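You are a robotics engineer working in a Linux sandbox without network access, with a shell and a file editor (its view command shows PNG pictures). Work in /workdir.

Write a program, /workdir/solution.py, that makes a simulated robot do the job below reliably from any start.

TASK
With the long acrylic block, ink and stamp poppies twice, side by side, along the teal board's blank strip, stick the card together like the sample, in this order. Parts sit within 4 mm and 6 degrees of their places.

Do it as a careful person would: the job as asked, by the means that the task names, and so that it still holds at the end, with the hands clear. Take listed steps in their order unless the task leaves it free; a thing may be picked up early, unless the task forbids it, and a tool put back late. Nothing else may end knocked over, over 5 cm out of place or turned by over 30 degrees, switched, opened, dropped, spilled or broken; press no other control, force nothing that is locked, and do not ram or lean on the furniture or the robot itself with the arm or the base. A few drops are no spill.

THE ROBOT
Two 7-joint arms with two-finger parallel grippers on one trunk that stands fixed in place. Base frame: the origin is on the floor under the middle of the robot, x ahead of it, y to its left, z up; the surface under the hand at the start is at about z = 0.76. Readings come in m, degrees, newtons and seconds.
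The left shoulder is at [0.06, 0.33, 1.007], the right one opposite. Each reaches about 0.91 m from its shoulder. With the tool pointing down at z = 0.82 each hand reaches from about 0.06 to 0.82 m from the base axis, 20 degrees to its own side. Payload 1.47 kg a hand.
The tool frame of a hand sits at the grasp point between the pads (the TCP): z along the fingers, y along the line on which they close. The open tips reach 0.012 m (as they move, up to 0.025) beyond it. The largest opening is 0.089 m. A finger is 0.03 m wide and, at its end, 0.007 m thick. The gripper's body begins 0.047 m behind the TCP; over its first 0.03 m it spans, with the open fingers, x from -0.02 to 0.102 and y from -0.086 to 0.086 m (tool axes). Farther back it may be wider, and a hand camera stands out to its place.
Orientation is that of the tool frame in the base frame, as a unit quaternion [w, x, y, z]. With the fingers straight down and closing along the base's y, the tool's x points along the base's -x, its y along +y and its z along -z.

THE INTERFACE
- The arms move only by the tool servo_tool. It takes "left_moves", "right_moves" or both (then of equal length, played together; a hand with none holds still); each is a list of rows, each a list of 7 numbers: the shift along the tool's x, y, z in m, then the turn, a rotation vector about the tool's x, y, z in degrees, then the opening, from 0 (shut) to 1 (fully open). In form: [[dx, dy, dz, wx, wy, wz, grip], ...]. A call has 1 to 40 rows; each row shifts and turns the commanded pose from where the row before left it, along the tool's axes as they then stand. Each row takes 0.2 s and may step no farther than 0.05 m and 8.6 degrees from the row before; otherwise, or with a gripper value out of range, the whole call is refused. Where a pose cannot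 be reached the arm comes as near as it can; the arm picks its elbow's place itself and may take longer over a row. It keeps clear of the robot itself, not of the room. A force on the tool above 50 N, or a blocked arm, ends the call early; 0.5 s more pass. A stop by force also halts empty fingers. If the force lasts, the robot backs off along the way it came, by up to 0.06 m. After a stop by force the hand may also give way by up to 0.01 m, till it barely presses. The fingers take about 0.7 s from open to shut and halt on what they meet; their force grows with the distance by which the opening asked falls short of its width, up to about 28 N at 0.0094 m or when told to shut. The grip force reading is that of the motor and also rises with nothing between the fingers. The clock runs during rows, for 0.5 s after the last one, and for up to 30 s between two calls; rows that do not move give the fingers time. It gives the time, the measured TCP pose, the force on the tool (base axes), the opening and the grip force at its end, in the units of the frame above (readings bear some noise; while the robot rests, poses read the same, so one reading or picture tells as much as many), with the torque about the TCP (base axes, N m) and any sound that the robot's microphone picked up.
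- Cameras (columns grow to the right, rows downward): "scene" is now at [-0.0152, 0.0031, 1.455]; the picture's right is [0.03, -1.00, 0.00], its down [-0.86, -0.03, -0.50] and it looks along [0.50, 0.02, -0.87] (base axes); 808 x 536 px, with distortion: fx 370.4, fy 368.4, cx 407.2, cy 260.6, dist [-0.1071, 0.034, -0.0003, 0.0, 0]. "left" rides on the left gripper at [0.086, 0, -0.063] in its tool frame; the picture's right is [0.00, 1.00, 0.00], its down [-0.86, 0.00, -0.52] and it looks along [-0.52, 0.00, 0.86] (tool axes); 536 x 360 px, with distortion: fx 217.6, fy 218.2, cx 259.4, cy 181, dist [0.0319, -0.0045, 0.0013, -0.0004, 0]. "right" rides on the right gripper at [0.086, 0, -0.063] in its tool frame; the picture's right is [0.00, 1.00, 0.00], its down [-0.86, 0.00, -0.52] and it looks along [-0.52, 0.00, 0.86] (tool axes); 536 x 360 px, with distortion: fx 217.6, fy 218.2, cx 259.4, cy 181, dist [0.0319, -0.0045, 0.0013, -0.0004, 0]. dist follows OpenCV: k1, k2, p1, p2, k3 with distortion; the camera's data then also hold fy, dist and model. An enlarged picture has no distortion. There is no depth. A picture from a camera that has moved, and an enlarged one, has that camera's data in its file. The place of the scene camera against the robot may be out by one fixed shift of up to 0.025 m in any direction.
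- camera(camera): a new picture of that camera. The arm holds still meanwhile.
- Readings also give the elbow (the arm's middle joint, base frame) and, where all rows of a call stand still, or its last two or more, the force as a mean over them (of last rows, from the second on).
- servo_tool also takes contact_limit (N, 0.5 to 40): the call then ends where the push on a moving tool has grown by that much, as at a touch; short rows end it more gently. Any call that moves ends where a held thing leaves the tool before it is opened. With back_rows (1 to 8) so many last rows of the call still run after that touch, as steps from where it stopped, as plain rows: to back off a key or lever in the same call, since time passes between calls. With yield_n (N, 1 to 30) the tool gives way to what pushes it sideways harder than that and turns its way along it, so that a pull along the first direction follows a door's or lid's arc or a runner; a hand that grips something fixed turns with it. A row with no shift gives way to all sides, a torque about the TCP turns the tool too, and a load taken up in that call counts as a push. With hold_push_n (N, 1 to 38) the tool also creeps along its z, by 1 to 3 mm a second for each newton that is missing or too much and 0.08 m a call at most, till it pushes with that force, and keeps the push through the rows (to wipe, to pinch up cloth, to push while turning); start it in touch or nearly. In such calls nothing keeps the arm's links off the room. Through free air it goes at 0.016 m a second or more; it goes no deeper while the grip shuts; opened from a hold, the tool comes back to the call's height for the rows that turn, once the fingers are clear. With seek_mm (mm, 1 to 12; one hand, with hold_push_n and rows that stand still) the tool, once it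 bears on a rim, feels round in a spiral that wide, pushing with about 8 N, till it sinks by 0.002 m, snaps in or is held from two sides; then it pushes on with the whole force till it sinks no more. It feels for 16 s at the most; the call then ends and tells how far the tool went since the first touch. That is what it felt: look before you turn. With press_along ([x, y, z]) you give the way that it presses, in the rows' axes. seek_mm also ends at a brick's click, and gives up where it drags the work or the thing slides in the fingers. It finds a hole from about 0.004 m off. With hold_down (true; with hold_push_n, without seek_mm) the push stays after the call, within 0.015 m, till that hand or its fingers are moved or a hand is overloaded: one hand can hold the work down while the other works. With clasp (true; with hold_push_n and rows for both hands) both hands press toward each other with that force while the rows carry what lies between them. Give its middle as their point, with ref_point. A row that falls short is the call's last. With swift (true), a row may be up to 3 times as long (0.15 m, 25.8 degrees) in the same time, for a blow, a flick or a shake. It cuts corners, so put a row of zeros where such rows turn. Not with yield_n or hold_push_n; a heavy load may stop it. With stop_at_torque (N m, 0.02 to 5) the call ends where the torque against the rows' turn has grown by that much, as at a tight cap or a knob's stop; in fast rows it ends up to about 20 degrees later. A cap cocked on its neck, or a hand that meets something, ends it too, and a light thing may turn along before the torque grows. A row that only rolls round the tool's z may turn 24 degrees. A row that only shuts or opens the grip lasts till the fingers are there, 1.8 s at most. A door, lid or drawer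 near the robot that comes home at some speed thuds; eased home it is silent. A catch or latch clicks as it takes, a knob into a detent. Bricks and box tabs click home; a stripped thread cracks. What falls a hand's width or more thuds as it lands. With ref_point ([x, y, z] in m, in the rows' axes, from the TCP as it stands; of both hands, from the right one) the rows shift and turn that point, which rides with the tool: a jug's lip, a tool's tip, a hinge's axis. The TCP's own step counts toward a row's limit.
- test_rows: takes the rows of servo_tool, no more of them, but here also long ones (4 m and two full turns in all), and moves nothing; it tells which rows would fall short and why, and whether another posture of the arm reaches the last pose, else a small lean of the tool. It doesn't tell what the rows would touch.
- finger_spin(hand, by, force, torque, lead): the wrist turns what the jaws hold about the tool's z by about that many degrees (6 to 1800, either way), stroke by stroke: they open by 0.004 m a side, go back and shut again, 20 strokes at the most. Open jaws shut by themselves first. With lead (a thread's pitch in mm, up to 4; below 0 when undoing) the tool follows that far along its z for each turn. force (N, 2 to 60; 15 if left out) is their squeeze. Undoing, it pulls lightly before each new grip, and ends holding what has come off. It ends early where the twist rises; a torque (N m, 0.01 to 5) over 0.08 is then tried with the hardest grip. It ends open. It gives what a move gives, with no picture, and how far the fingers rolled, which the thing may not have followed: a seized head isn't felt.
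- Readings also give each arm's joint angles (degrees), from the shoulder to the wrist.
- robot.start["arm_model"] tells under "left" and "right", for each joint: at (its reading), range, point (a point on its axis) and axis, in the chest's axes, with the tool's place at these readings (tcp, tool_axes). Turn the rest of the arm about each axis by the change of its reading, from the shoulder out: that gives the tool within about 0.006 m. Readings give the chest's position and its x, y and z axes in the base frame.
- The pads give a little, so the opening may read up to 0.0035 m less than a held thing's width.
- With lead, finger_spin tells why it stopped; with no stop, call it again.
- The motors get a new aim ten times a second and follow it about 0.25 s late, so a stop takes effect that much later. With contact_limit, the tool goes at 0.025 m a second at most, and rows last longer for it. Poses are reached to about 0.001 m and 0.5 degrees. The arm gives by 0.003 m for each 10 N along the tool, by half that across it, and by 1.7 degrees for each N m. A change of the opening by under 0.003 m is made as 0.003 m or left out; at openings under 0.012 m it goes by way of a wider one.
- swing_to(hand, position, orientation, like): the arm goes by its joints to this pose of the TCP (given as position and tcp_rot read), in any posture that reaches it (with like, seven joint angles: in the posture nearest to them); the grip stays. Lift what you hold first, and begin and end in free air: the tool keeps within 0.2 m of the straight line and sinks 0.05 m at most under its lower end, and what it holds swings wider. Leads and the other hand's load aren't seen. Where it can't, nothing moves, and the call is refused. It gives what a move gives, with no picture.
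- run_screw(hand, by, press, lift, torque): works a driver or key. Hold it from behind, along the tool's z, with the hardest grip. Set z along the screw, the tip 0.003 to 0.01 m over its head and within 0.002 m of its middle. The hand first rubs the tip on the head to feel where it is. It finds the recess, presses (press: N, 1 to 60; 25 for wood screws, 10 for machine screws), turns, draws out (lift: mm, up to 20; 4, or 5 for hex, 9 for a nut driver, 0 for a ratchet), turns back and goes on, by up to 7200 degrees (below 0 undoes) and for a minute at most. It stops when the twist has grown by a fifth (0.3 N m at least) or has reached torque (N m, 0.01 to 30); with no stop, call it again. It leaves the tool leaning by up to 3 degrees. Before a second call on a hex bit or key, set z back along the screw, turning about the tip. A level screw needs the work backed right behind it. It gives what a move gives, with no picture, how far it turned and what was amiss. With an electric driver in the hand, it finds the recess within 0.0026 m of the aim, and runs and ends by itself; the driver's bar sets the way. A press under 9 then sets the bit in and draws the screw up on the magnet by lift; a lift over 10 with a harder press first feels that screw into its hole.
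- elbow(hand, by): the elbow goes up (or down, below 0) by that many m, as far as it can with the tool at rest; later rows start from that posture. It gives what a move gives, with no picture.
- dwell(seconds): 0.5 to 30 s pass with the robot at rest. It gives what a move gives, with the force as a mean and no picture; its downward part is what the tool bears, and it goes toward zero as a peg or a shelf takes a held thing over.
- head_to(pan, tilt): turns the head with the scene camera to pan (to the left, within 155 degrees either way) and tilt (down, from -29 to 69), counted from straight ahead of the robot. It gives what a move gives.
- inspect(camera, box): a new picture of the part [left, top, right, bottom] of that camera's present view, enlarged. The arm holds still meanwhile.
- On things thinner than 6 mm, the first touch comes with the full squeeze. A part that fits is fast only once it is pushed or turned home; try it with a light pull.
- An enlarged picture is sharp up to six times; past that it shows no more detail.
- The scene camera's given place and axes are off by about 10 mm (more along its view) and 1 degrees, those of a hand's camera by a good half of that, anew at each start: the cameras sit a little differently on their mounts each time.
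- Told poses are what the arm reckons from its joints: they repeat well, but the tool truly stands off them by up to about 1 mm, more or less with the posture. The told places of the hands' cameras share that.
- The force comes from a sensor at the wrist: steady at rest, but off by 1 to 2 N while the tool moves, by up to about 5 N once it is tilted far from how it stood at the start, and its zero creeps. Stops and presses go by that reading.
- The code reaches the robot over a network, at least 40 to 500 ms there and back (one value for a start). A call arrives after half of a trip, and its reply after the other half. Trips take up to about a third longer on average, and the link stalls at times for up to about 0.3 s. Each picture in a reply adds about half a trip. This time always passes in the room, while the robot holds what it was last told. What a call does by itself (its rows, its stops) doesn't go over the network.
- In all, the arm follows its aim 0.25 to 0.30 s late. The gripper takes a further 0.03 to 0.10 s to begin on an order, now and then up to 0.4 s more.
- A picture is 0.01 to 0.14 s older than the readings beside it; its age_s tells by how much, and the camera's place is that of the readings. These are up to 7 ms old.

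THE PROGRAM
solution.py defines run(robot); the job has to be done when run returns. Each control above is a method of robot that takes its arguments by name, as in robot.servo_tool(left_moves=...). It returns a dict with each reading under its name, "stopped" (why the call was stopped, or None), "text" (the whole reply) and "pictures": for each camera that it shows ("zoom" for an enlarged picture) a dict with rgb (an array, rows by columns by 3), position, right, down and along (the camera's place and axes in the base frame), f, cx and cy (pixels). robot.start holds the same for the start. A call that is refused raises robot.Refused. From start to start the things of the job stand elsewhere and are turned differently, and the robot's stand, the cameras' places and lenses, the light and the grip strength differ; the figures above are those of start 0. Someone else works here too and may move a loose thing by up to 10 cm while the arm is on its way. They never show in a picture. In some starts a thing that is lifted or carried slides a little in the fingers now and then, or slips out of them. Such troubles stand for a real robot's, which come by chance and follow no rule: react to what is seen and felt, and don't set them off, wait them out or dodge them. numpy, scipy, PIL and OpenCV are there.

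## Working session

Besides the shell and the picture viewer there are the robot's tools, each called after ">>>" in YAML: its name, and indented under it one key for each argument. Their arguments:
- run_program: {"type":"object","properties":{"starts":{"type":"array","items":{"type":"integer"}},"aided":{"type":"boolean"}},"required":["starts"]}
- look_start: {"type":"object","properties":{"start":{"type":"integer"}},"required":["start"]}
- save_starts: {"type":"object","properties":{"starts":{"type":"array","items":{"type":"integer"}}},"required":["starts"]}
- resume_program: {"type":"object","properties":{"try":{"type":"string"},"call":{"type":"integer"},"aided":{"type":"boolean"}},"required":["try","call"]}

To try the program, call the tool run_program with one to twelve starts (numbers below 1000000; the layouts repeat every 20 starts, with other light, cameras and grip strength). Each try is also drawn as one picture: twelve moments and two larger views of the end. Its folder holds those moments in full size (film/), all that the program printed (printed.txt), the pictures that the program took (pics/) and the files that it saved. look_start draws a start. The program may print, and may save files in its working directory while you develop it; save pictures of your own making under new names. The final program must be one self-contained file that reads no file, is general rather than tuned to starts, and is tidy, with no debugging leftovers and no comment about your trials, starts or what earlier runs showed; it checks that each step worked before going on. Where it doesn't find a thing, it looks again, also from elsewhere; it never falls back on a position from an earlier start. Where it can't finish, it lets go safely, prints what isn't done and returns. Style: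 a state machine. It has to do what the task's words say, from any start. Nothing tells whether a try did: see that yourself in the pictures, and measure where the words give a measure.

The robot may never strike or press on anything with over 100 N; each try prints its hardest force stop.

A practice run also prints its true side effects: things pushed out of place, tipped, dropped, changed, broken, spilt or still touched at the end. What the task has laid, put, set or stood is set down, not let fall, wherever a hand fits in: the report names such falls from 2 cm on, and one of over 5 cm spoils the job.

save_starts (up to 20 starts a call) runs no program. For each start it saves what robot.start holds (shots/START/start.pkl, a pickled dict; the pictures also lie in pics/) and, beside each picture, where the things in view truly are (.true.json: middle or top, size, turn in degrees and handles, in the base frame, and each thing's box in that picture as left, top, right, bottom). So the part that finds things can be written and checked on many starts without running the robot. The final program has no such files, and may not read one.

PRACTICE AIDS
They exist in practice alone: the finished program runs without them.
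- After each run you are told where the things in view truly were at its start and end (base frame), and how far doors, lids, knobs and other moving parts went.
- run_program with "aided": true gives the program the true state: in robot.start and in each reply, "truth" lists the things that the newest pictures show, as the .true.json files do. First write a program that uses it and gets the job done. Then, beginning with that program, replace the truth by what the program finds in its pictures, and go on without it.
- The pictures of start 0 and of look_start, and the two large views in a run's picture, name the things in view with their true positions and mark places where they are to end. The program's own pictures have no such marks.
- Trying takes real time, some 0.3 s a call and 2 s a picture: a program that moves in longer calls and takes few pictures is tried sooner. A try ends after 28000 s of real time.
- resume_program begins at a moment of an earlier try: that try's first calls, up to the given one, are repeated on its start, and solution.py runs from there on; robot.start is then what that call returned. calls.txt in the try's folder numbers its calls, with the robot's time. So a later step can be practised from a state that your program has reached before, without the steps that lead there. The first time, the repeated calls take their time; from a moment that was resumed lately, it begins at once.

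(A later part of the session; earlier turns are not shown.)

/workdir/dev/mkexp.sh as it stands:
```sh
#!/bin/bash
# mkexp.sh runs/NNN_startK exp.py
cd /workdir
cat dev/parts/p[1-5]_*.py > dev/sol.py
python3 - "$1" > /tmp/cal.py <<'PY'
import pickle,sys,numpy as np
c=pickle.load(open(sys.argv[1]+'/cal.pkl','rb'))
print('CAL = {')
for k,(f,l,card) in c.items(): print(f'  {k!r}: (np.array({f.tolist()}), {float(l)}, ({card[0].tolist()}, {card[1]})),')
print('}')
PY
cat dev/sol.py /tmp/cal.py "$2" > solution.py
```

```bash
cd /workdir/dev; cat parts/p4_hand.py
```

```text
# ---------------------------------------------------------------- the hands

OPEN = 0.0888
GOOD_POSTURE = [25, -45, -50, 125, -35, 90, -110]
CAMERA_OUTLINE = rectangle(40, 50, (-82, 0))         # in the hand's frame
TIPS_OUTLINE = rectangle(16, 30)                     # the shut fingertips, closing along a


class Setback(Exception):
    """A step did not work out; the job recovers and tries it again."""


def tip_reach(opening):
    """How far the fingertips stand beyond the TCP: they swing on links 55 mm long."""
    return 0.055 * np.sqrt(1 - (0.6448 - (OPEN - opening) / 0.11) ** 2) - 0.029


def downward(yaw):
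    return Rotation.from_euler('yz', (180, yaw), degrees=True)


class Hand:
    """An arm with its fingers pointing down. In the hand's flat frame they close along
    the second axis, and the camera rides on the negative side of the first."""

    def __init__(self, robot, side):
        self.robot, self.side = robot, side
        self.sign = 1 if side == 'left' else -1
        self.reading = robot.start
        self.fix, self.level = np.zeros(6), 0.0      # corrections of its camera and its heights
        self.card = None                             # the card's pose as this hand sees it
        self.tare, self.parked = np.zeros(3), False
        self.opening, self.yaw = float(self.read('finger_gap')), 0.0
        self.follow()

    def read(self, name):
        return np.array(self.reading[f'{self.side}_{name}'], float)

    @property
    def position(self):
        return self.read('position') - (0, 0, self.level)

    @property
    def rotation(self):
        return Rotation.from_quat(np.roll(self.read('tcp_rot'), -1))

    @property
    def pose(self):
        x, y, _ = self.rotation.apply((-1, 0, 0))
        return Pose(self.position[:2], np.degrees(np.arctan2(y, x))).turned_towards(self.yaw, 360)

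    @property
    def holding(self):
        return self.read('grasp_force') > 3 and self.read('finger_gap') > max(self.opening, 4 * MM)

    @property
    def push(self):
        """The force on the tool, over what it read before the last touch."""
        return self.read('force') - self.tare

    def follow(self):
        """Take the measured pose as the commanded one, as the robot does after a stop."""
        self.aim, self.axes, self.yaw = self.position, self.rotation, self.pose.yaw

    def row_to(self, aim, axes):
        back = self.axes.inv()
        row = [*back.apply(aim - self.aim), *(back * axes).as_rotvec(degrees=True), min(self.opening / OPEN, 1.0)]
        self.aim, self.axes = aim, axes
        return [float(value) for value in row]

    def send(self, rows, **options):
        """Play rows; True if they ended at a touch that was asked for."""
        self.reading = self.robot.servo_tool(**{f'{self.side}_moves': rows}, **options)
        self.parked = False
        stopped = self.reading['stopped']
        if not stopped and np.linalg.norm(self.position - self.aim) < 0.015:
            return False
        self.follow()
        if stopped and 'contact_limit' in options and 'left the tool' not in stopped:
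            return True
        raise Setback(stopped or f'the {self.side} arm fell short')

    def move(self, *waypoints, step=0.03):
        """Go in straight lines through (pose, height) waypoints."""
        path = [np.r_[self.aim, self.yaw]]
        for pose, z in waypoints:
            goal = np.r_[pose.xy, z, pose.yaw]
            change = goal - path[-1]
            count = np.ceil(max(np.linalg.norm(change[:3]) / step, abs(change[3]) / 7, 1))
            path += list(np.linspace(path[-1], goal, int(count) + 1)[1:])
        for first in range(1, len(path), 24):
            stretch = path[first:first + 24]
            self.yaw = stretch[-1][3]
            self.send([self.row_to(point[:3], downward(point[3])) for point in stretch])

    def shift(self, by, **options):
        """Move without turning."""
        count = int(max(1, np.ceil(np.linalg.norm(by) / 0.03)))
        return self.send([self.row_to(self.aim + np.asarray(by) / count, self.axes) for _ in range(count)], **options)

    def rise_to(self, z):
        if self.aim[2] < z - MM:
            self.shift((0, 0, z - self.aim[2]))

    def set_opening(self, opening):
        self.opening = min(opening, OPEN)
        self.shift((0, 0, 0))

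    def fly(self, pose, z, opening=None):
        """Go to a pose over the top of everything, unless it is close by."""
        cruise = max(z, self.aim[2], 0 if self.pose.close_to(pose, 0.02, 20) else TRAVEL_Z)
        self.rise_to(cruise)
        self.opening = self.opening if opening is None else min(opening, OPEN)
        self.move((pose, cruise), (pose, z), step=0.04)

    def settle(self, pose, z):
        """Go to a pose and make up for what the joints lag behind."""
        for _ in range(4):
            self.move((pose, z))
            lag, twist = self.position - self.aim, (self.rotation * self.axes.inv()).as_rotvec()
            if np.abs(lag).max() < 0.4 * MM and np.degrees(np.abs(twist).max()) < 0.3:
                return
            self.aim, self.axes = self.aim + 0.7 * lag, Rotation.from_rotvec(0.7 * twist) * self.axes

    def touch(self, lowest):
        """Sink gently to the height lowest; True if the hand met something on the way."""
        self.tare = self.read('force')
        for _ in range(3):
            if not self.shift((0, 0, lowest - self.aim[2]), contact_limit=2.0):
                return False
            if self.push[2] > 0.25:
                break
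        return True

    def press(self, force, seconds, rest=0.0):
        """From a touch, push down without dragging what lies beneath; then ease off to rest below the touch."""
        end = self.aim - (0, 0, rest)
        for _ in range(10):
            if self.push[2] > 0.92 * force:
                break
            self.shift(MM * np.r_[0.12 * self.push[:2], -0.3 * min(force - self.push[2], 5)])
        else:
            raise Setback('nothing bore the push')
        self.reading = self.robot.dwell(seconds=seconds)
        self.send([self.row_to(self.aim + (end - self.aim) / left, self.axes) for left in (3, 2, 1)])

    def park(self):
        """Lift the hand and swing it aside, into a posture that suits the whole job."""
        if self.parked:
            return
        with suppress(Setback):
            self.rise_to(TRAVEL_Z)
        with suppress(Setback):
            self.move((Pose((0.35, 0.25 * self.sign), self.yaw), 1.08), step=0.04)
        position, yaw = [0.35, 0.5 * self.sign, 1.08], 90.0 * self.sign
        self.reading = self.robot.swing_to(hand=self.side, position=position, like=GOOD_POSTURE,
                                           orientation=np.roll(downward(yaw).as_quat(), 1).tolist())
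        self.yaw, self.parked = yaw, True
        self.follow()

    def look(self):
        """A view from this hand's camera, without its fingers."""
        picture = self.robot.camera(camera=self.side)['pictures'][self.side]
        view = View({**picture, 'position': np.subtract(picture['position'], (0, 0, self.level))}, self.fix)
        gap = self.read('finger_gap')
        tip = tip_reach(gap)
        finger = np.array([(x, y, z) for half, thick, z in ((0.014, 0.009, tip), (0.018, 0.016, tip - 0.03),
                                                            (0.02, 0.03, -0.06))
                           for x in (-half, half) for y in (gap / 2, gap / 2 + thick)])
        for side in (1, -1):
            view.hide(self.position + self.rotation.apply(finger * (1, side, 1)))
        return view
```

```bash
cd /workdir/dev; sed -n 1,420p parts/p5_job.py
```

```text
# ---------------------------------------------------------------- the job

INK_FORCE, STAMP_FORCE, STICK_FORCE = 14.0, 20.0, 9.0
BLOCK_CARRY_Z = 0.80     # heights of a carried thing's base: low, in case it slips out
PART_CARRY_Z = 0.7875
LANE = 18 * MM           # parts travel along this line of the card, clear of easel and stands
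GAP = 1.8 * MM           # left between neighbours, so that none comes to lie on another's edge
WIPE = 3 * MM            # the fingertips slide this far over a pressed part
SUPPORTS = (TABLE_Z, BOARD_Z, CARD_Z, CARD_Z + PAPER, STAND_Z, STAND_Z + PAPER)
MOST_PICKS, MOST_NUDGES, MOST_PRESSES, MOST_SETBACKS, MOST_STAMPINGS = 8, 6, 6, 8, 4


class State(Enum):
    SURVEY = auto()          # arms aside; find board, ink pad and block
    CALIBRATE = auto()       # each hand measures its camera and its height on the card
    FIND = auto()            # look at the thing in turn and decide what it needs
    PICK = auto()
    INK = auto()
    STAMP = auto()
    CHECK_PRINT = auto()
    PUT_BACK = auto()        # the block
    LAY = auto()             # a part
    BRUSH = auto()           # off a neighbour's edge
    NUDGE = auto()           # into its place
    PRESS = auto()
    NEXT = auto()
    RECOVER = auto()
    FINISH = auto()
    DONE = auto()


class Job:
    """Each state is the method of its name and returns the next state; a Setback leads to RECOVER."""

    def __init__(self, robot):
        self.robot = robot
        self.left, self.right = Hand(robot, 'left'), Hand(robot, 'right')
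        self.card_pattern = Pattern(pale, CARD_OUTLINE, 8 * MM, 0.5 * MM, least=0.45)
        self.print_pattern = print_pattern()
        self.block = self.pad = self.strip = self.block_home = self.label_photo = None
        self.parts, self.to_do = [], []
        self.calibrated = False
        self.block_step = State.INK                  # what comes next with the block in hand
        self.prints = self.stampings = self.setbacks = 0
        self.flaws = []

    def run(self):
        state = State.SURVEY
        while state is not State.DONE:
            try:
                state = getattr(self, state.name.lower())()
            except (Setback, self.robot.Refused) as trouble:
                print(f'{state.name.lower()}: {trouble}')
                self.setbacks += 1
                if state is State.FINISH:
                    break
                state = State.RECOVER if self.setbacks <= MOST_SETBACKS else State.FINISH
        self.report()

    @property
    def thing(self):
        return self.to_do[0]

    # ------------------------------------------------------------ states

    def survey(self):
        for hand in (self.left, self.right):
            hand.park()
        card = self.find_board()
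        self.left.card = self.right.card = card
        self.parts = card_parts(card, self.left, self.right)
        self.strip = self.parts[0]
        beside_board = card * spot(150, -370)
        self.block = Thing('acrylic block', self.right, label_pattern(), BLOCK_OUTLINE, 360, beside_board,
                           TABLE_Z, face=LABEL_Z - TABLE_Z, thickness=0.02, bite=16 * MM)
        self.pad = Thing('ink pad', self.right, Pattern(navy, FELT_OUTLINE, 5 * MM), FELT_OUTLINE, 180,
                         beside_board, TABLE_Z, 0.0125)
        self.to_do = [self.block] + self.parts
        for thing in (self.block, self.pad):
            self.search_with_head(thing)
        return State.CALIBRATE

    def calibrate(self):
        rough = self.right.card
        self.calibrate_hand(self.left)
        self.left.park()
        self.right.card = self.left.card
        self.calibrate_hand(self.right)
        for part in self.parts:
            part.pose = part.hand.card * part.stand
        for thing in (self.block, self.pad):
            thing.pose = self.right.card * rough.inverse() * thing.pose
        self.locate(self.pad)
        self.calibrated = True
        return State.FIND

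    def find(self):
        thing = self.thing
        self.other_hand().park()
        view = self.locate(thing)
        if thing is self.block:
            if self.block_home is None:
                self.block_home, self.label_photo = thing.pose, photo_pattern(view, LABEL_OUTLINE, thing.pose, LABEL_Z)
            at_home = thing.pose.close_to(self.block_home, 0.035, 15) and thing.base == TABLE_Z
            return State.NEXT if self.prints == len(PRINT_PLACES) and at_home else State.PICK
        if thing is self.strip and thing.pattern.colour is white:
            self.judge_prints(view)
            thing.pattern = photo_pattern(view, thing.outline, thing.pose, thing.base + thing.face)
        if self.card_has_moved(thing.hand, view):
            return State.FIND
        pressed_at, thing.pressed_at = thing.pressed_at, None
        if pressed_at and thing.pose.distance(thing.hand.card * pressed_at) < WIPE / 2:
            thing.stuck = True                       # it did not go along with the fingertips
            if not self.in_place(thing, 4 * MM, 6):
                self.flaws.append(f'the {thing.name} is stuck off its place')
            return State.NEXT
        if not self.in_place(thing, 15 * MM, 36 if thing.slack == 0 else 10):
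            return State.PICK
        gap = clearance(thing.pose.at(thing.outline), self.stuck_outlines(thing.hand))
        if gap < GAP / 2 and not thing.beneath and not thing.brushed:
            return State.BRUSH
        straight = min(4.0, np.degrees(4.4 * MM / np.ptp(thing.outline[:, 1])))
        return State.PRESS if self.in_place(thing, 3 * MM, straight) or thing.nudges >= MOST_NUDGES else State.NUDGE

    def pick(self):
        thing, hand = self.thing, self.thing.hand
        if thing.picks >= MOST_PICKS:
            return State.FINISH
        thing.picks += 1
        pose = self.best_grip(thing)[0]
        thing.failed_grips.append(pose)
        top = thing.base + thing.thickness + tip_reach(thing.width)      # the hand's height with the tips at its top
        swing = tip_reach(thing.width) - tip_reach(hand.opening)         # the tips sink as they close
        hand.fly(pose, top + 0.02, self.opening_for(thing))
        hand.settle(pose, top + 5 * MM)
        if hand.touch(top - thing.bite):
            if hand.position[2] + swing > top - (12 * MM if thing is self.block else MM):
                raise Setback(f'the fingers landed on something at the {thing.name}')
            hand.shift((0, 0, swing))
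        hand.set_opening(0 if thing is self.block else thing.width - 4 * MM)
        if not hand.holding:
            raise Setback(f'the fingers missed the {thing.name}')
        thing.failed_grips.clear()
        thing.held, thing.hang, thing.brushed = pose.inverse() * thing.pose, hand.position[2] - thing.base, False
        if self.block_step is State.STAMP:
            self.block_step = State.INK
        self.measure_grip(thing)
        hand.rise_to(self.carry_height(thing))
        return self.use_for(thing)

    def ink(self):
        self.locate(self.pad)
        felt = self.pad.pose.turned_towards(self.right.card.yaw, 180)
        for a in (2.5, -2.5):    # the felt is hardly larger than the stamp
            self.set_stamp_on(felt * spot(a, 0), FELT_Z)
            if self.block.hang - tip_reach(self.block.width) > 10 * MM:
                self.release(self.block, FELT_Z)     # it has slid down: take it anew while the pad bears it
                return State.FIND
            self.right.press(INK_FORCE, 0.5)
        self.block_step = State.STAMP
        return self.block_step

    def stamp(self):
        self.locate(self.strip)
        self.set_stamp_on(self.strip.pose * PRINT_PLACES[self.prints], self.strip.base + PAPER)
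        self.block_step = State.CHECK_PRINT
        self.stampings += 1
        self.right.press(STAMP_FORCE, 1.5)
        return self.block_step

    def check_print(self):
        self.go_beside(self.pad)
        view = self.head_view(self.strip.pose, 0.12)
        strip, _ = self.strip.find_in(view, self.strip.pose, self.strip.base, 0.05, 10)
        if strip is None:
            raise Setback('the strip is out of sight')
        place = strip * PRINT_PLACES[self.prints]
        if match(view, self.print_pattern, place, self.strip.base + PAPER, 12 * MM, 8)[1] >= self.print_pattern.least:
            self.prints += 1
        elif self.stampings >= MOST_STAMPINGS:
            return State.FINISH
        self.block_step = State.INK if self.prints < len(PRINT_PLACES) else State.PUT_BACK
        return self.block_step

    def put_back(self):
        hand, block = self.right, self.block
        for a, b in ((0, 0), (30, 0), (-30, 0), (0, 30), (0, -30)):
            self.bring_block(self.block_home * spot(a, b), TABLE_Z + 0.02)
            if hand.touch(TABLE_Z + block.hang - 5 * MM) and hand.position[2] - block.hang < TABLE_Z + 4 * MM:
                self.release(block, TABLE_Z)
                return State.FIND
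        raise Setback('there is no room for the block')

    def lay(self):
        part, hand = self.thing, self.thing.hand
        hover = part.place_z + 7 * MM + part.depth
        self.carry(part, hand.card * part.place)
        hand.move((self.hand_pose(part, hand.card * part.place), hover))
        if self.card_has_moved(hand, self.look_past_load(hand)):
            return State.LAY
        pose = self.hand_pose(part, self.aim_for(part))
        hand.fly(pose, hover)
        hand.settle(pose, hover)
        self.check_held(part)
        if self.finger_room(part, hand.pose, self.stuck_outlines(hand)) < 5 * MM:
            hand.touch(CARD_Z + PAPER + MM + part.depth)             # the tips stay off the stuck parts
        elif not hand.touch(part.place_z + part.depth - 3 * MM):
            raise Setback(f'the {part.name} met nothing at its place')
        self.release(part, part.place_z)
        return State.FIND

    def brush(self):
        """Pass the fingertips from the neighbours over the part's edge: should it lean on them, it drops off."""
        part = self.thing
        outward = np.sign(part.place.xy[0] - self.strip.place.xy[0])
        part.brushed = True
        for b in part.ends:
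            start = np.array((-outward * (part.width / 2 + 11 * MM), b))
            self.sweep(part.pose.at(start), part.pose.at(start + (outward * 8 * MM, 0)), CARD_Z + PAPER + 1.2 * MM)
        return State.FIND

    def nudge(self):
        """Push the part to its place with the side of the fingertips, from where it stands out most."""
        part, hand = self.thing, self.thing.hand
        part.nudges += 1
        aim = self.aim_for(part)
        off = aim.inverse() * part.pose.turned_towards(aim.yaw, part.symmetry or 1)
        reach = part.outline.max(axis=0) + TIPS_OUTLINE.max(axis=0)
        neighbours = [] if part.beneath else self.stuck_outlines(hand)
        pushes = [(off.at((0, b)), np.array((1, 0))) for b in part.ends] + [(off.xy, np.array((0, 1)))]
        for point, axis in sorted(pushes, key=lambda push: -abs(push[0] @ push[1])):
            error, side = abs(point @ axis), axis * np.sign(point @ axis)
            start, end = point + side * (reach + 3 * MM), point + side * (reach - error)
            if error > MM and clearance(aim.at(start + TIPS_OUTLINE), neighbours) > MM:
                self.sweep(aim.at(start), aim.at(end), part.base + 0.8 * MM)
                part.pose = Pose((part.pose.xy + aim.xy) / 2, part.pose.yaw)
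                return State.FIND
        return State.PRESS

    def press(self):
        part = self.thing
        for b in part.press_spots:
            self.press_on(part, part.pose.at((0, b * MM)))
        part.pressed_at = part.hand.card.inverse() * part.pose
        return State.FIND

    def next(self):
        self.to_do.pop(0)
        self.setbacks = 0
        return State.FIND if self.to_do else State.FINISH

    def recover(self):
        if not self.calibrated:
            return State.SURVEY
        thing, hand = self.thing, self.thing.hand
        if thing.held is not None:
            if hand.holding:
                hand.rise_to(self.carry_height(thing))
                return self.use_for(thing)
            thing.pose, thing.held = hand.pose * thing.held, None
        elif hand.holding:
            hand.set_opening(self.opening_for(thing))
        hand.rise_to(self.look_height(thing))
        self.other_hand().park()
        if self.setbacks > 2:
            hand.park()
        self.search(thing)
        return State.FIND

    def finish(self):
        if self.to_do and self.thing.held is not None and self.thing.hand.holding:
            thing = self.thing
            if thing is self.block:
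                thing.hand.move((self.hand_pose(thing, self.block_home), self.carry_height(thing)))
            thing.hand.touch(TABLE_Z + thing.depth - 3 * MM)
            self.release(thing, thing.hand.position[2] - thing.hang)
        for hand in (self.left, self.right):
            hand.park()
        return State.DONE

    def report(self):
        undone = [f'print {number} is missing' for number in range(self.prints + 1, len(PRINT_PLACES) + 1)]
        if self.block in self.to_do and self.block.picks:
            undone.append('the block may not be back in its place')
        undone += [f'the {part.name} is not stuck on' for part in self.parts if not part.stuck]
        undone += self.flaws
        print('Not done: ' + '; '.join(undone) + '.' if undone else 'The card is stamped and stuck together.')

    # ------------------------------------------------------------ finding things

    def find_board(self):
        """The card's rough pose, from the teal board in the head's picture."""
        pattern = Pattern(teal, BOARD_OUTLINE, 24 * MM, 3 * MM, least=0.5)
        for pan, tilt in ((None, None), (0, 60), (20, 50), (-20, 50)):
            if pan is not None:
                self.robot.head_to(pan=pan, tilt=tilt)
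            view = View(self.robot.camera(camera='scene')['pictures']['scene'])
            card, quality = match(view, pattern, Pose((0.45, 0)), BOARD_Z, 0.35, 30)
            if quality >= pattern.least:
                return card
        raise Setback('the teal board is not in sight')

    def calibrate_hand(self, hand):
        """Feel the card's height, then fit the camera's mount to views of the card from three sides."""
        hand.fly(hand.card * spot(0, 0, 90 * hand.sign), 1.0, OPEN)
        card, quality = match(hand.look(), self.card_pattern, hand.card, CARD_Z, 0.08, 10)
        if quality < self.card_pattern.least:
            raise Setback('the card is not in sight')
        z = CARD_Z + tip_reach(0)
        hand.fly(card * spot(-10, 0, 90 * hand.sign), z + 0.025, 0)
        if not hand.touch(z - 0.02):
            raise Setback('the card was not felt')
        hand.level += hand.position[2] - z
        hand.follow()
        hand.rise_to(z + 0.02)
        sightings = []
        for turn, z in ((90, 0.85), (90, 0.935), (170, 0.935), (10, 0.935)):
            hand.fly(card * spot(-10, 0, turn * hand.sign), z, OPEN)
            view = View(hand.look().picture)
            pose, quality = match(view, self.card_pattern, card, CARD_Z, 0.05, 10)
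            if quality >= self.card_pattern.least:
                sightings.append((view, pose))
        fix, card, agreement = fit_camera(sightings) if len(sightings) >= 3 else (None, None, 0)
        if agreement < 0.6:
            raise Setback('the views of the card do not agree')
        hand.fix, hand.card = fix, card

    def card_has_moved(self, hand, view):
        """Over the card, bring its pose up to date from a view; True if it was far off."""
        old = hand.card
        if depth_in(CARD_OUTLINE, old.local(hand.pose.xy)) < 0:
            return False
        for part in self.parts:
            if part.held is None:
                self.hide_part(view, hand, part)
        card = fit_card(view, old) or self.seek_card(hand)
        for either in (self.left, self.right):
            either.card = card * old.inverse() * either.card
        for part in self.parts:
            if part is not self.thing:
                part.pose = card * old.inverse() * part.pose
        return not card.close_to(old, 4 * MM, 3)

    def seek_card(self, hand):
        """Find the card anew, from high above."""
        card = hand.card
        for reach, turn in ((0.12, 30), (0.02, 5)):
            hand.fly(card * spot(-10, 0, 90 * hand.sign), TRAVEL_Z)
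            view = self.look_past_load(hand)
            card, quality = match(view, self.card_pattern, card, CARD_Z, reach, turn)
        if quality < self.card_pattern.least:
            raise Setback('the card is not in sight')
        return fit_card(view, card) or card

    def head_view(self, pose, half):
        """An enlarged picture from the head of the square around a pose."""
        whole = View(self.robot.camera(camera='scene')['pictures']['scene'])
        corners = whole.project(lift(pose.xy + rectangle(2, 2) / MM * half, BOARD_Z))
        size = np.array(whole.clear.shape[::-1])
        low = np.clip(corners.min(axis=0), 0, size - 40)
        box = [int(value) for value in (*low, *np.clip(corners.max(axis=0), low + 40, size))]
        return View(self.robot.inspect(camera='scene', box=box)['pictures']['zoom'])

    def look_past_load(self, hand):
        """A view from a hand, without the thing that it carries."""
        view, load, z = hand.look(), self.thing, hand.position[2]
        if load.held is not None:
            view.hide(prism((hand.pose * load.held).at(1.05 * load.outline), z - load.depth,
                            z - load.hang + load.thickness))
        return view

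    def look_for(self, thing):
        return self.hide_lookalikes(self.look_past_load(thing.hand), thing)

    def hide_lookalikes(self, view, thing):
        if thing.place is not None:
            for part in self.parts:
                if part is not thing and part.pattern.colour is thing.pattern.colour:
                    self.hide_part(view, thing.hand, part)
        return view

    def hide_part(self, view, hand, part):
        view.hide(prism(self.seen_by(hand, part).at(part.outline), part.base, part.base + part.thickness))

    def locate(self, thing):
        """Bring a thing's pose up to date from close by; returns the view that shows it."""
        for _ in range(4):
            if self.block.held is not None:
                self.go_beside(thing)
            else:
                thing.hand.fly(self.best_grip(thing)[0], self.look_height(thing), self.opening_for(thing))
            view = self.look_for(thing)
            pose, _ = thing.find_in(view, thing.pose, thing.base, 0.03, 12)
            if pose is None:
                self.search(thing)
                continue
            as_expected = pose.close_to(thing.pose, 6 * MM, 8)
            thing.pose = pose
            if as_expected:
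                return view
            self.measure_base(thing)
        raise Setback(f'the {thing.name} is not seen clearly')

    def search(self, thing):
        """Look for a thing from above, from several sides, and at last with the head."""
        hand, last = thing.hand, thing.pose
        yaw = hand.yaw if self.block.held is not None else hand.card.yaw + 90 * hand.sign
        supports = (TABLE_Z,) if thing is self.pad else (TABLE_Z, CARD_Z, STAND_Z)
        for a, back in ((0, 0.03), (0.04, 0.11), (0.04, -0.06)):
            hand.fly(Pose(last.xy + (a, 0), yaw) * Pose((-back, 0)), TRAVEL_Z)
            if self.spot_in(self.look_for(thing), thing, last, 0.13, supports):
                break
        else:
            hand.park()
            self.search_with_head(thing)
        self.measure_base(thing)

    def search_with_head(self, thing):
        for x, y in ((0, 0), (0.2, 0), (0, -0.25), (0, 0.25), (0.2, -0.25), (0.2, 0.25)):
            middle = Pose(thing.pose.xy + (x, y), thing.pose.yaw)
```

```bash
cd /workdir/dev; sed -n 420,650p parts/p5_job.py
```

```text
            middle = Pose(thing.pose.xy + (x, y), thing.pose.yaw)
            view = self.hide_lookalikes(self.head_view(middle, 0.2), thing)
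            if self.spot_in(view, thing, middle, 0.2, (thing.base,)):
                return
        raise Setback(f'the {thing.name} is nowhere in sight')

    def spot_in(self, view, thing, middle, reach, supports):
        """Search a wide area of a view, at any turn; True if the thing is there."""
        easel = thing.hand.card.at(EASEL_OUTLINE)
        view.hide(prism(easel, BOARD_Z, EASEL_Z))
        finds = [(*thing.find_in(view, middle, base, reach, 180), base) for base in supports]
        pose, _, base = max(finds, key=lambda find: find[1])
        if pose is None or depth_in(easel, pose.xy) > -15 * MM:
            return False
        thing.pose, thing.base = pose, base
        return True

    def measure_base(self, thing):
        """Find what a thing lies on: at its true height, views from two sides agree on its place."""
        if thing is self.pad:
            return
        hand, views = thing.hand, []
        for side in (1, -1):
            if self.block.held is not None:
                self.go_beside(thing, 20 * MM * (side - 1))
            else:
                grip = self.best_grip(thing)[0]
                hand.fly(grip * spot(-20, 0) if side < 0 else grip * spot(20, 0), thing.base + 0.12)
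            views.append(self.look_for(thing))
        finds = []
        for base in SUPPORTS:
            (first, quality), (second, other) = (thing.find_in(view, thing.pose, base, 0.03, 12) for view in views)
            if first and second:
                finds.append((first.distance(second) / MM - 5 * (quality + other), base, second))
        if finds:
            _, thing.base, thing.pose = min(finds, key=lambda find: find[0])

    def measure_grip(self, thing):
        """See how a thing sits in the fingers that have just closed on it; their pads set a part's turn."""
        if thing is self.block:
            return self.watch_block()
        hand = thing.hand
        pose, _ = thing.find_in(self.hide_lookalikes(hand.look(), thing), hand.pose * thing.held, thing.base, 8 * MM, 12)
        if pose is not None:
            thing.held = Pose(hand.pose.local(pose.xy), thing.held.yaw)

    def watch_block(self):
        """See how the block sits now; its label's size in the picture tells how far it has slid."""
        hand, block = self.right, self.block
        self.check_held(block)
        view, near = hand.look(), hand.pose * block.held

        def fit(hang):
            return *match(view, self.label_photo, near, hand.position[2] - hang + block.face, 0.014, 6), hang

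        best = fit(block.hang)
        for step in (MM, -MM):
            while (other := fit(best[2] + step))[1] > best[1] + 0.002:
                best = other
        if best[1] >= self.label_photo.least:
            block.held, block.hang = hand.pose.inverse() * best[0], best[2]

    def check_held(self, thing):
        if not thing.hand.holding:
            raise Setback(f'the {thing.name} slipped out')

    def judge_prints(self, view):
        for number, place in enumerate(PRINT_PLACES, 1):
            place = self.strip.pose * place
            found, _ = match(view, self.print_pattern, place, self.strip.base + PAPER, 12 * MM, 8)
            if not found.close_to(place, 4 * MM, 6):
                self.flaws.append(f'print {number} is off its place')

    # ------------------------------------------------------------ planning

    def other_hand(self):
        return self.left if self.thing.hand is self.right else self.right

    def use_for(self, thing):
        """The state that goes on with a thing in the hand."""
        return self.block_step if thing is self.block else State.LAY

    def seen_by(self, hand, part):
        return hand.card * part.hand.card.inverse() * part.pose

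    def in_place(self, part, distance, degrees):
        place = part.hand.card * part.place
        return part.pose.close_to(place, distance, degrees if part.symmetry else 180, part.symmetry or 360)

    def opening_for(self, thing):
        return OPEN if thing is self.block else thing.width + 12 * MM

    def look_height(self, thing):
        return max(thing.base, BOARD_Z) + 0.058

    def carry_height(self, thing):
        return thing.depth + max(BLOCK_CARRY_Z if thing is self.block else PART_CARRY_Z, thing.base + 8 * MM)

    def stuck_outlines(self, hand):
        return [self.seen_by(hand, part).at(part.outline) for part in self.parts if part.stuck]

    def finger_room(self, thing, pose, outlines):
        """How far the fingertips beside a thing stay from these outlines, with the hand at this pose."""
        across = thing.width / 2 / MM + 7
        return min(clearance(pose.at(rectangle(30, 12, (0, side * across))), outlines) for side in (1, -1))

    def best_grip(self, thing):
        """The hand's pose for taking a thing, and the room that its fingers have there."""
        hand = thing.hand
        others = [part for part in self.parts if part is not thing]
        in_the_way = [self.seen_by(hand, part).at(part.outline) for part in others
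                      if part.base + part.face > thing.base + MM]
        if thing.base < STAND_Z or thing.failed_grips:
            in_the_way += [(hand.card * part.stand).at((0.75, 0.9) * part.outline) for part in self.parts]
        choices = []
        for grip in thing.grips():
            pose = (thing.pose * grip).turned_towards(162 * hand.sign, 360)
            if not 35 <= hand.sign * pose.yaw <= 290:
                continue
            room = self.finger_room(thing, pose, in_the_way)
            from_easel = clearance(pose.at(CAMERA_OUTLINE), [hand.card.at(EASEL_OUTLINE)])
            failures = sum(pose.close_to(failed, 12 * MM, 15) for failed in thing.failed_grips)
            merit = (min(room, MM) + 3 * min(from_easel, 6 * MM) - 2 * MM * failures
                     - 0.05 * np.linalg.norm(grip.xy) - 0.002 * MM * abs(pose.yaw - 90 * hand.sign))
            choices.append((merit, pose, room))
        return max(choices, key=lambda choice: choice[0])[1:]

    def aim_for(self, part):
        """The part's place, eased away from the neighbours that are stuck already."""
        hand = part.hand
        place = hand.card * part.place
        if part.beneath:
            return Pose((place.xy + part.beneath.pose.xy) / 2, place.yaw)
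        neighbours = self.stuck_outlines(hand)
        changes = [(a, 0, yaw) for a in np.arange(-1.75, 2, 0.25) for yaw in (-1, -0.5, 0, 0.5, 1)]
        poses = [place * spot(*change) for change in sorted(changes, key=lambda change: np.dot((1, 0, 0.3), np.abs(change)))]
        return max(poses, key=lambda pose: round(min(clearance(pose.at(part.outline), neighbours), GAP), 4))

    def hand_pose(self, thing, pose):
        """Where the hand has to be for the thing in it to have this pose."""
        return (pose * thing.held.inverse()).turned_towards(162 * thing.hand.sign, 360)

    # ------------------------------------------------------------ handling

    def go_beside(self, thing, farther=0.0):
        """With the block in hand, go where the camera sees past it to a thing."""
        hand = self.right
        over = self.hand_pose(self.block, Pose(thing.pose.xy, hand.card.yaw))
        aside = (0.09 if thing is self.pad else 0.07) + farther
        hand.rise_to(self.carry_height(self.block))
        hand.move((Pose(over.at((5 * MM, 0)) + rot2(hand.card.yaw) @ (aside, 0), over.yaw),
                   self.carry_height(self.block)))

    def carry(self, thing, pose):
        """Carry a thing low over a pose."""
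        hand, z = thing.hand, self.carry_height(thing)
        hand.rise_to(z)
        goal = self.hand_pose(thing, pose)
        here, there = hand.card.inverse() * hand.pose, hand.card.inverse() * goal
        if thing is not self.block and abs(here.xy[1] - there.xy[1]) > 0.03:
            hand.move(*((hand.card * Pose((LANE, end.xy[1]), end.yaw), z) for end in (here, there)))
        hand.move((goal, z))

    def bring_block(self, pose, base):
        """Carry the block over a pose, and lower it to base until it is seen to hang just there."""
        hand, block = self.right, self.block
        self.carry(block, pose)
        self.watch_block()
        for _ in range(3):
            hang = block.hang
            hand.settle(self.hand_pose(block, pose), base + block.depth)
            self.watch_block()
            if abs(block.hang - hang) < 1.5 * MM and (hand.pose * block.held).close_to(pose, 1 * MM, 1.5):
                break

    def set_stamp_on(self, pose, level):
        """Lower the stamp straight down until it touches what lies at this pose and level."""
        self.bring_block(pose, level + 6 * MM)
        if not self.right.touch(level + self.block.hang - 4 * MM):
            raise Setback('the stamp met nothing')

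    def poise(self, hand, xy):
        """Bring the shut fingertips over a point of the card, just clear of the parts, without swinging the camera round."""
        if hand.opening > 0:
            hand.set_opening(0)
        pose = Pose(xy, hand.card.yaw + 90).turned_towards(hand.yaw, 180)
        z = self.thing.base + self.thing.thickness + 6 * MM + tip_reach(0)
        hand.rise_to(z)
        hand.settle(pose, z)

    def sweep(self, start, end, level):
        """Move the shut fingertips gently from start to end at this level, unless something is in their way."""
        hand = self.thing.hand
        self.poise(hand, start)
        if not hand.touch(level + tip_reach(0)):
            hand.shift(lift(end - start, 0), contact_limit=3.0)
            hand.shift(lift(2 * MM * (start - end) / np.linalg.norm(start - end), 0))

    def press_on(self, part, xy):
        """Press a point of a part on. Sliding the fingertips frees them, should the glue have caught them."""
        hand = part.hand
        wipe = np.copysign(WIPE, part.place.xy[1] - hand.card.local(part.pose.xy)[1]) * rot2(hand.card.yaw)[:, 1]
        for _ in range(MOST_PRESSES):
            self.poise(hand, xy)
            if not hand.touch(part.base + part.thickness + tip_reach(0) - 3 * MM):
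                raise Setback(f'the fingertips met nothing at the {part.name}')
            hand.press(STICK_FORCE, 1.0, rest=0.6 * MM)
            hand.move((Pose(hand.aim[:2] + wipe, hand.yaw), hand.aim[2]), step=1.1 * MM)
            if self.lift_off(hand):
                return
        raise Setback(f'the {part.name} clings to the fingers')

    def lift_off(self, hand):
        """Raise the fingertips a little from a part; True if the marks around them stay down."""
        level, corner = hand.position[2] - tip_reach(0), CARD_OUTLINE.max(axis=0)
        around = np.clip(hand.card.local(hand.pose.xy) + rectangle(70, 70), -corner, corner)
        photo = photo_pattern(hand.look(), around, hand.card, level)
        hand.shift((0, 0, 7 * MM))
        view = hand.look()
        resting, *lifted = (match(view, photo, hand.card, level + rise * MM, 0.7 * MM, 0)[1] for rise in (0, 3, 4.5, 6))
        return resting > max(lifted)

    def release(self, thing, base):
        hand = thing.hand
        thing.pose, thing.base, thing.held = hand.pose * thing.held, base, None
        hand.set_opening(OPEN if thing is self.block else thing.width + 8 * MM)
        hand.rise_to(self.look_height(thing))


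def run(robot):
    Job(robot).run()
```

```bash
cd /workdir/dev; cat wrap.py; cat resume_parts.py; cat mkres.sh; cat sum.sh laid.sh
```

```text
# ======== development wrapper
import time as _time, pickle as _pickle
_log = open('log.txt', 'w')
def _L(*a):
    print(*a, file=_log); _log.flush()
Pose.__repr__ = lambda s: f'({s.xy[0]*1000:.1f},{s.xy[1]*1000:.1f},{s.yaw:.1f})'
class _Spy:
    def __init__(s, robot):
        s._r = robot; s.start = robot.start; s.Refused = robot.Refused; s.n = 0; s.pics = 0; s.T = {}; s.clock = 0; s.note(robot.start)
    def note(s, r):
        seen = {}
        for t in r.get('truth', []) or []:
            if t['name'] == 'cream card base': s.card = t
            seen.setdefault(t['name'], []).append((*[round(v * 1000) for v in t['centre']], round(t.get('yaw') or 0), round(t.get('tilt') or 0)))
        for k, vs in seen.items():
            old = s.T.setdefault(k, [])
            for v in vs:
                if not any(np.abs(np.subtract(v, o)).max() < (1 if 'acrylic' not in k and 'pad' not in k else 3) for o in old[-6:]):
                    if any(w in k for w in ('acrylic','blank strip','border','banner','poppy c','paper poppy','easel','teal','cream')) or k=='black ink pad': _L(f'      true {k}: {v}')
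                    old.append(v)
    def __getattr__(s, name):
        def call(**kw):
            r = getattr(s._r, name)(**kw); s.n += 1
            s.clock = r.get('clock', s.clock)
            if name in ('camera', 'inspect'): s.pics += 1; _L(f'   pic {s.pics} call {s.n}')
            if r.get('stopped') and 'changed by' not in r['stopped']: _L('   STOP', s.n, r['stopped'])
            for l in r['text'].split('\n'):
                if 'sound' in l or 'heard' in l or 'microphone' in l: _L('   SOUND', l[:150])
            s.note(r); return r
        return call
def _trace(cls, name, before=None, after=None):
    f = getattr(cls, name)
    def g(self, *a, **k):
        if before: before(self, *a, **k)
        try: r = f(self, *a, **k)
        except Setback as e:
            if before: _L('   SETBACK', name, e)
            raise
        if after: after(self, r, *a, **k)
        return r
    setattr(cls, name, g)
for _s in State:
    if _s is not State.DONE:
        _trace(Job, _s.name.lower(), lambda j, _n=_s.name: _L(f'{_n} {j.to_do[0].name if j.to_do else ""} call {j.robot.n} t {j.robot.clock} cpu {_time.process_time():.0f}'))
_r1 = lambda v: np.round(v, 1).tolist()
_trace(Thing, 'find_in', None, lambda t, r, view, near, base, reach, turn: _L(f'   see {t.name} {r[0]} q {r[1]:.2f} near {near} base {base*1000:.1f}' + (f' card {t.hand.card.inverse()*r[0]}' if r[0] else '')))
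_trace(Hand, 'settle', None, lambda h, r, pose, z: _L(f'   settle off {_r1((h.position-lift(pose.xy,z))*1000)} yaw {h.pose.yaw-pose.yaw:.1f} n {h.robot.n} j7 {h.read("joint angles")[6]}'))
_trace(Hand, 'touch', None, lambda h, r, low: _L(f'   touch {r} at {_r1(h.position*1000)} tip {(h.position[2]-tip_reach(h.read("finger_gap")))*1000:.1f} low {low*1000:.1f} F {_r1(h.read("force")-h.tare)}'))
_trace(Hand, 'set_opening', None, lambda h, r, o: _L(f'   open {o*1000:.1f} gap {h.read("finger_gap")*1000:.1f} gf {h.read("grasp_force")} at {_r1(h.position*1000)} F {h.read("force").tolist()}'))
_trace(Job, 'calibrate_hand', None, lambda j, r, h: _L(f'   cal {h.side} {h.card} level {h.level*1000:.1f} fix {_r1(h.fix*1000)}'))
_held = lambda j, r, t=None: (t := t or j.block) and _L(f'   held {t.held} hang {t.hang*1000:.1f} gap {t.hand.read("finger_gap")*1000:.1f} gf {t.hand.read("grasp_force")}')
_trace(Job, 'measure_grip', None, _held); _trace(Job, 'watch_block', None, _held)
_trace(Job, 'aim_for', None, lambda j, r, t: _L(f'   aim {t.hand.card.inverse()*r}'))
_press = Hand.press
def _p(h, force, seconds, rest=0.0):
    send, p0, out = h.send, h.position, []
    def s2(rows, **k):
        r = send(rows, **k); out.append(f'{_r1((h.position-p0)*1000)}{_r1(h.read("force")-h.tare)}'); return r
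    h.send = s2
    try: _press(h, force, seconds, rest)
    finally: del h.send; _L('   press', len(out), ' '.join(out[-2:]).replace(', ', ','))
Hand.press = _p
_match = match
def match(view, pattern, near, z, reach, turn):
    r = _match(view, pattern, near, z, reach, turn)
    if pattern.colour in (pale, teal) or pattern.least == 0.4: _L(f'   match {pattern.colour.__name__} {r[0]} rel {near.inverse()*r[0]} q {r[1]:.2f}')
    if turn == 0 and reach < MM: _L(f'   lift {z*1000:.1f} q {r[1]:.2f}')
    return r
_trace(Job, 'lift_off', None, lambda j, r, h: r or _L('   CLING'))
def _final(job, robot):
    if 'truth' not in robot.start: return
    r = job.robot.camera(camera='scene'); c = job.robot.card; card = Pose(c['centre'][:2], c['yaw'] + 90); out = []
    goals = {'blank strip': [(13.5, 0)], 'red dotted border': [(47.5, 0), (-20.5, 0)], 'green banner': [(-40, 32)], 'red paper poppy': [(-40, -21)],
             'orange paper poppy': [(-40, -52)], 'black poppy centre': [(-40, -21), (-40, -52)]}
    for t in r['truth']:
        if t['name'] in goals:
            p = card.local(t['centre'][:2]) * 1000; g = min(goals[t['name']], key=lambda g: np.linalg.norm(p - g))
            out.append(f"{t['name'].split()[0][:3]}{t['name'].split()[-1][:3]} {p[0]-g[0]:.0f},{p[1]-g[1]:.0f},{t['yaw']-c['yaw']:.0f},z{t['centre'][2]*1000-772:.0f}")
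    _L('FINAL card', c['centre'], c['yaw'], '|', ' | '.join(out))
def run(robot):
    job = Job(_Spy(robot))
    try: job.run()
    finally:
        try: _final(job, robot)
        except Exception as e: _L('no final', repr(e))
        _L('END', job.robot.n, job.robot.pics, job.robot.clock)
        _pickle.dump({h.side: (h.fix, h.level, h.card and (h.card.xy, h.card.yaw)) for h in (job.left, job.right)}, open('cal.pkl', 'wb'))
_fit = fit_card
def fit_card(view, near):
    r = _fit(view, near); _L(f'   cardfit {r} rel {r and near.inverse()*r}'); return r
_find = Job.find
def _f(j):
    r = _find(j); t = j.thing
    if t.place is not None and t.base < STAND_Z - MM:
        o = [j.seen_by(t.hand, p).at(p.outline) for p in j.parts if p.stuck and p is not t and p is not t.beneath and not p.beneath]
        _L(f'   LAID {t.name} pressed {t.stuck} err {(t.hand.card*t.place).inverse()*t.pose} gap {clearance(t.pose.at(t.outline), o)*1000:.1f}')
    return r
Job.find = _f
_shift = Hand.shift
def _sh(h, by, **k):
    r = _shift(h, by, **k)
    if k.get('contact_limit') == 3.0: _L(f'   sweep {_r1(np.asarray(by)*1000)} stop {r} at {_r1(h.card.local(h.position[:2])*1000)} z {h.position[2]*1000-25.3:.1f} F {_r1(h.push)}')
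    return r
Hand.shift = _sh
_lo = Job.lift_off
def _lift(j, h):
    _L(f'   wiped F {_r1(h.push)}'); return _lo(j, h)
Job.lift_off = _lift

# ---- resume at the lower border with forced errors
ERRS = {'lower border': (2.6, 0, 0), 'upper border': (3, 3, 2.5), 'orange poppy': (3, 0, 0), 'red poppy': (-2, 3.5, 0), 'banner': (-2, 4, -3),
        "orange poppy's centre": (4, 1, 0), "red poppy's centre": (-2, -4, 0)}
def _survey(j):
    for h in (j.left, j.right):
        h.fix, h.level, card = CAL[h.side]; h.card = Pose(*card); h.yaw = 90 * h.sign; h.follow()
    j.left.parked = True
    j.parts = card_parts(j.right.card, j.left, j.right); j.strip = j.parts[0]
    for p in j.parts: p.pose = p.hand.card * p.stand
    s = j.strip; s.pose, s.base, s.stuck = j.right.card * s.place * spot(*STRIP_ERR), CARD_Z, True
    j.block = Thing('acrylic block', j.right, label_pattern(), BLOCK_OUTLINE, 360, Pose(), TABLE_Z)
    j.to_do = j.parts[1:]; j.prints = 2; j.calibrated = True
    return State.FIND
Job.survey = _survey
_aim = Job.aim_for
Job.aim_for = lambda j, p: _aim(j, p) * spot(*ERRS[p.name]) if p.held is not None else _aim(j, p)
# side-push test of every bond at the end
def _finish(j, _f=Job.finish):
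    h = j.left
    def truth(): return sorted((t['name'][:12], round(t['centre'][0]*1000), round(t['centre'][1]*1000)) for t in j.robot.camera(camera='scene')['truth'] if 'poppy' in t['name'] and 'stamp' not in t['name'] or 'cream' in t['name'] or 'banner' in t['name'])
    for p in (j.parts[6], j.parts[7], j.parts[5], j.parts[3], j.parts[4]):
        j.to_do = [p]; a = truth()
        start = p.pose.at((0, 0)) + rot2(h.card.yaw) @ (-(p.width / 2 + 10 * MM), 0)
        h.rise_to(0.82); h.move((Pose(start, h.yaw), 0.82)); j.poise(h, start); h.touch(p.base + 0.8 * MM + tip_reach(0)); F = []
        for k in range(12):
            h.shift((0.6 * MM, 0, 0)); F.append(round(float(-h.push[0]), 1))
            if F[-1] > 4: break
        h.shift((-3 * MM, 0, 0)); h.rise_to(0.82); _L('BOND', p.name, F, [(x, y) for x, y in zip(a, truth()) if x != y])
    j.to_do = []
    return _f(j)
Job.finish = _finish
#!/bin/bash
# mkres.sh runs/NNN_startK file.py : program + logger + overrides; prints the call to resume at
cd /workdir; dev/mkexp.sh $1 /dev/null; cat dev/wrap.py >> solution.py
echo "STRIP_ERR = $(grep 'LAID strip pressed True' $1/log.txt | sed 's/.*err //; s/ gap.*//')" >> solution.py
cat $2 >> solution.py; grep "^NEXT strip" $1/log.txt
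#!/bin/bash
for d in /workdir/runs/$1_start*; do echo "== $(basename $d)"; grep -E "^FINAL|^END|SETBACK|CLING|cal |no final|SOUND" $d/log.txt | cut -c1-230; grep "match inked" $d/log.txt | tail -2 | sed 's/.*rel/   print/' | tr '\n' ' '; echo; done
#!/bin/bash
for d in /workdir/runs/$1_start*; do echo "== $(basename $d)"; grep -E "LAID|^BRUSH|^NUDGE|CLING|SETBACK|^FINAL" $d/log.txt | sed 's/^\(BRUSH\|NUDGE\).*/\1/; s/   LAID//; s/pressed False err//; s/.*pressed True err/ =>/' | tr '\n' ';' | sed 's/  */ /g'; echo; done
```

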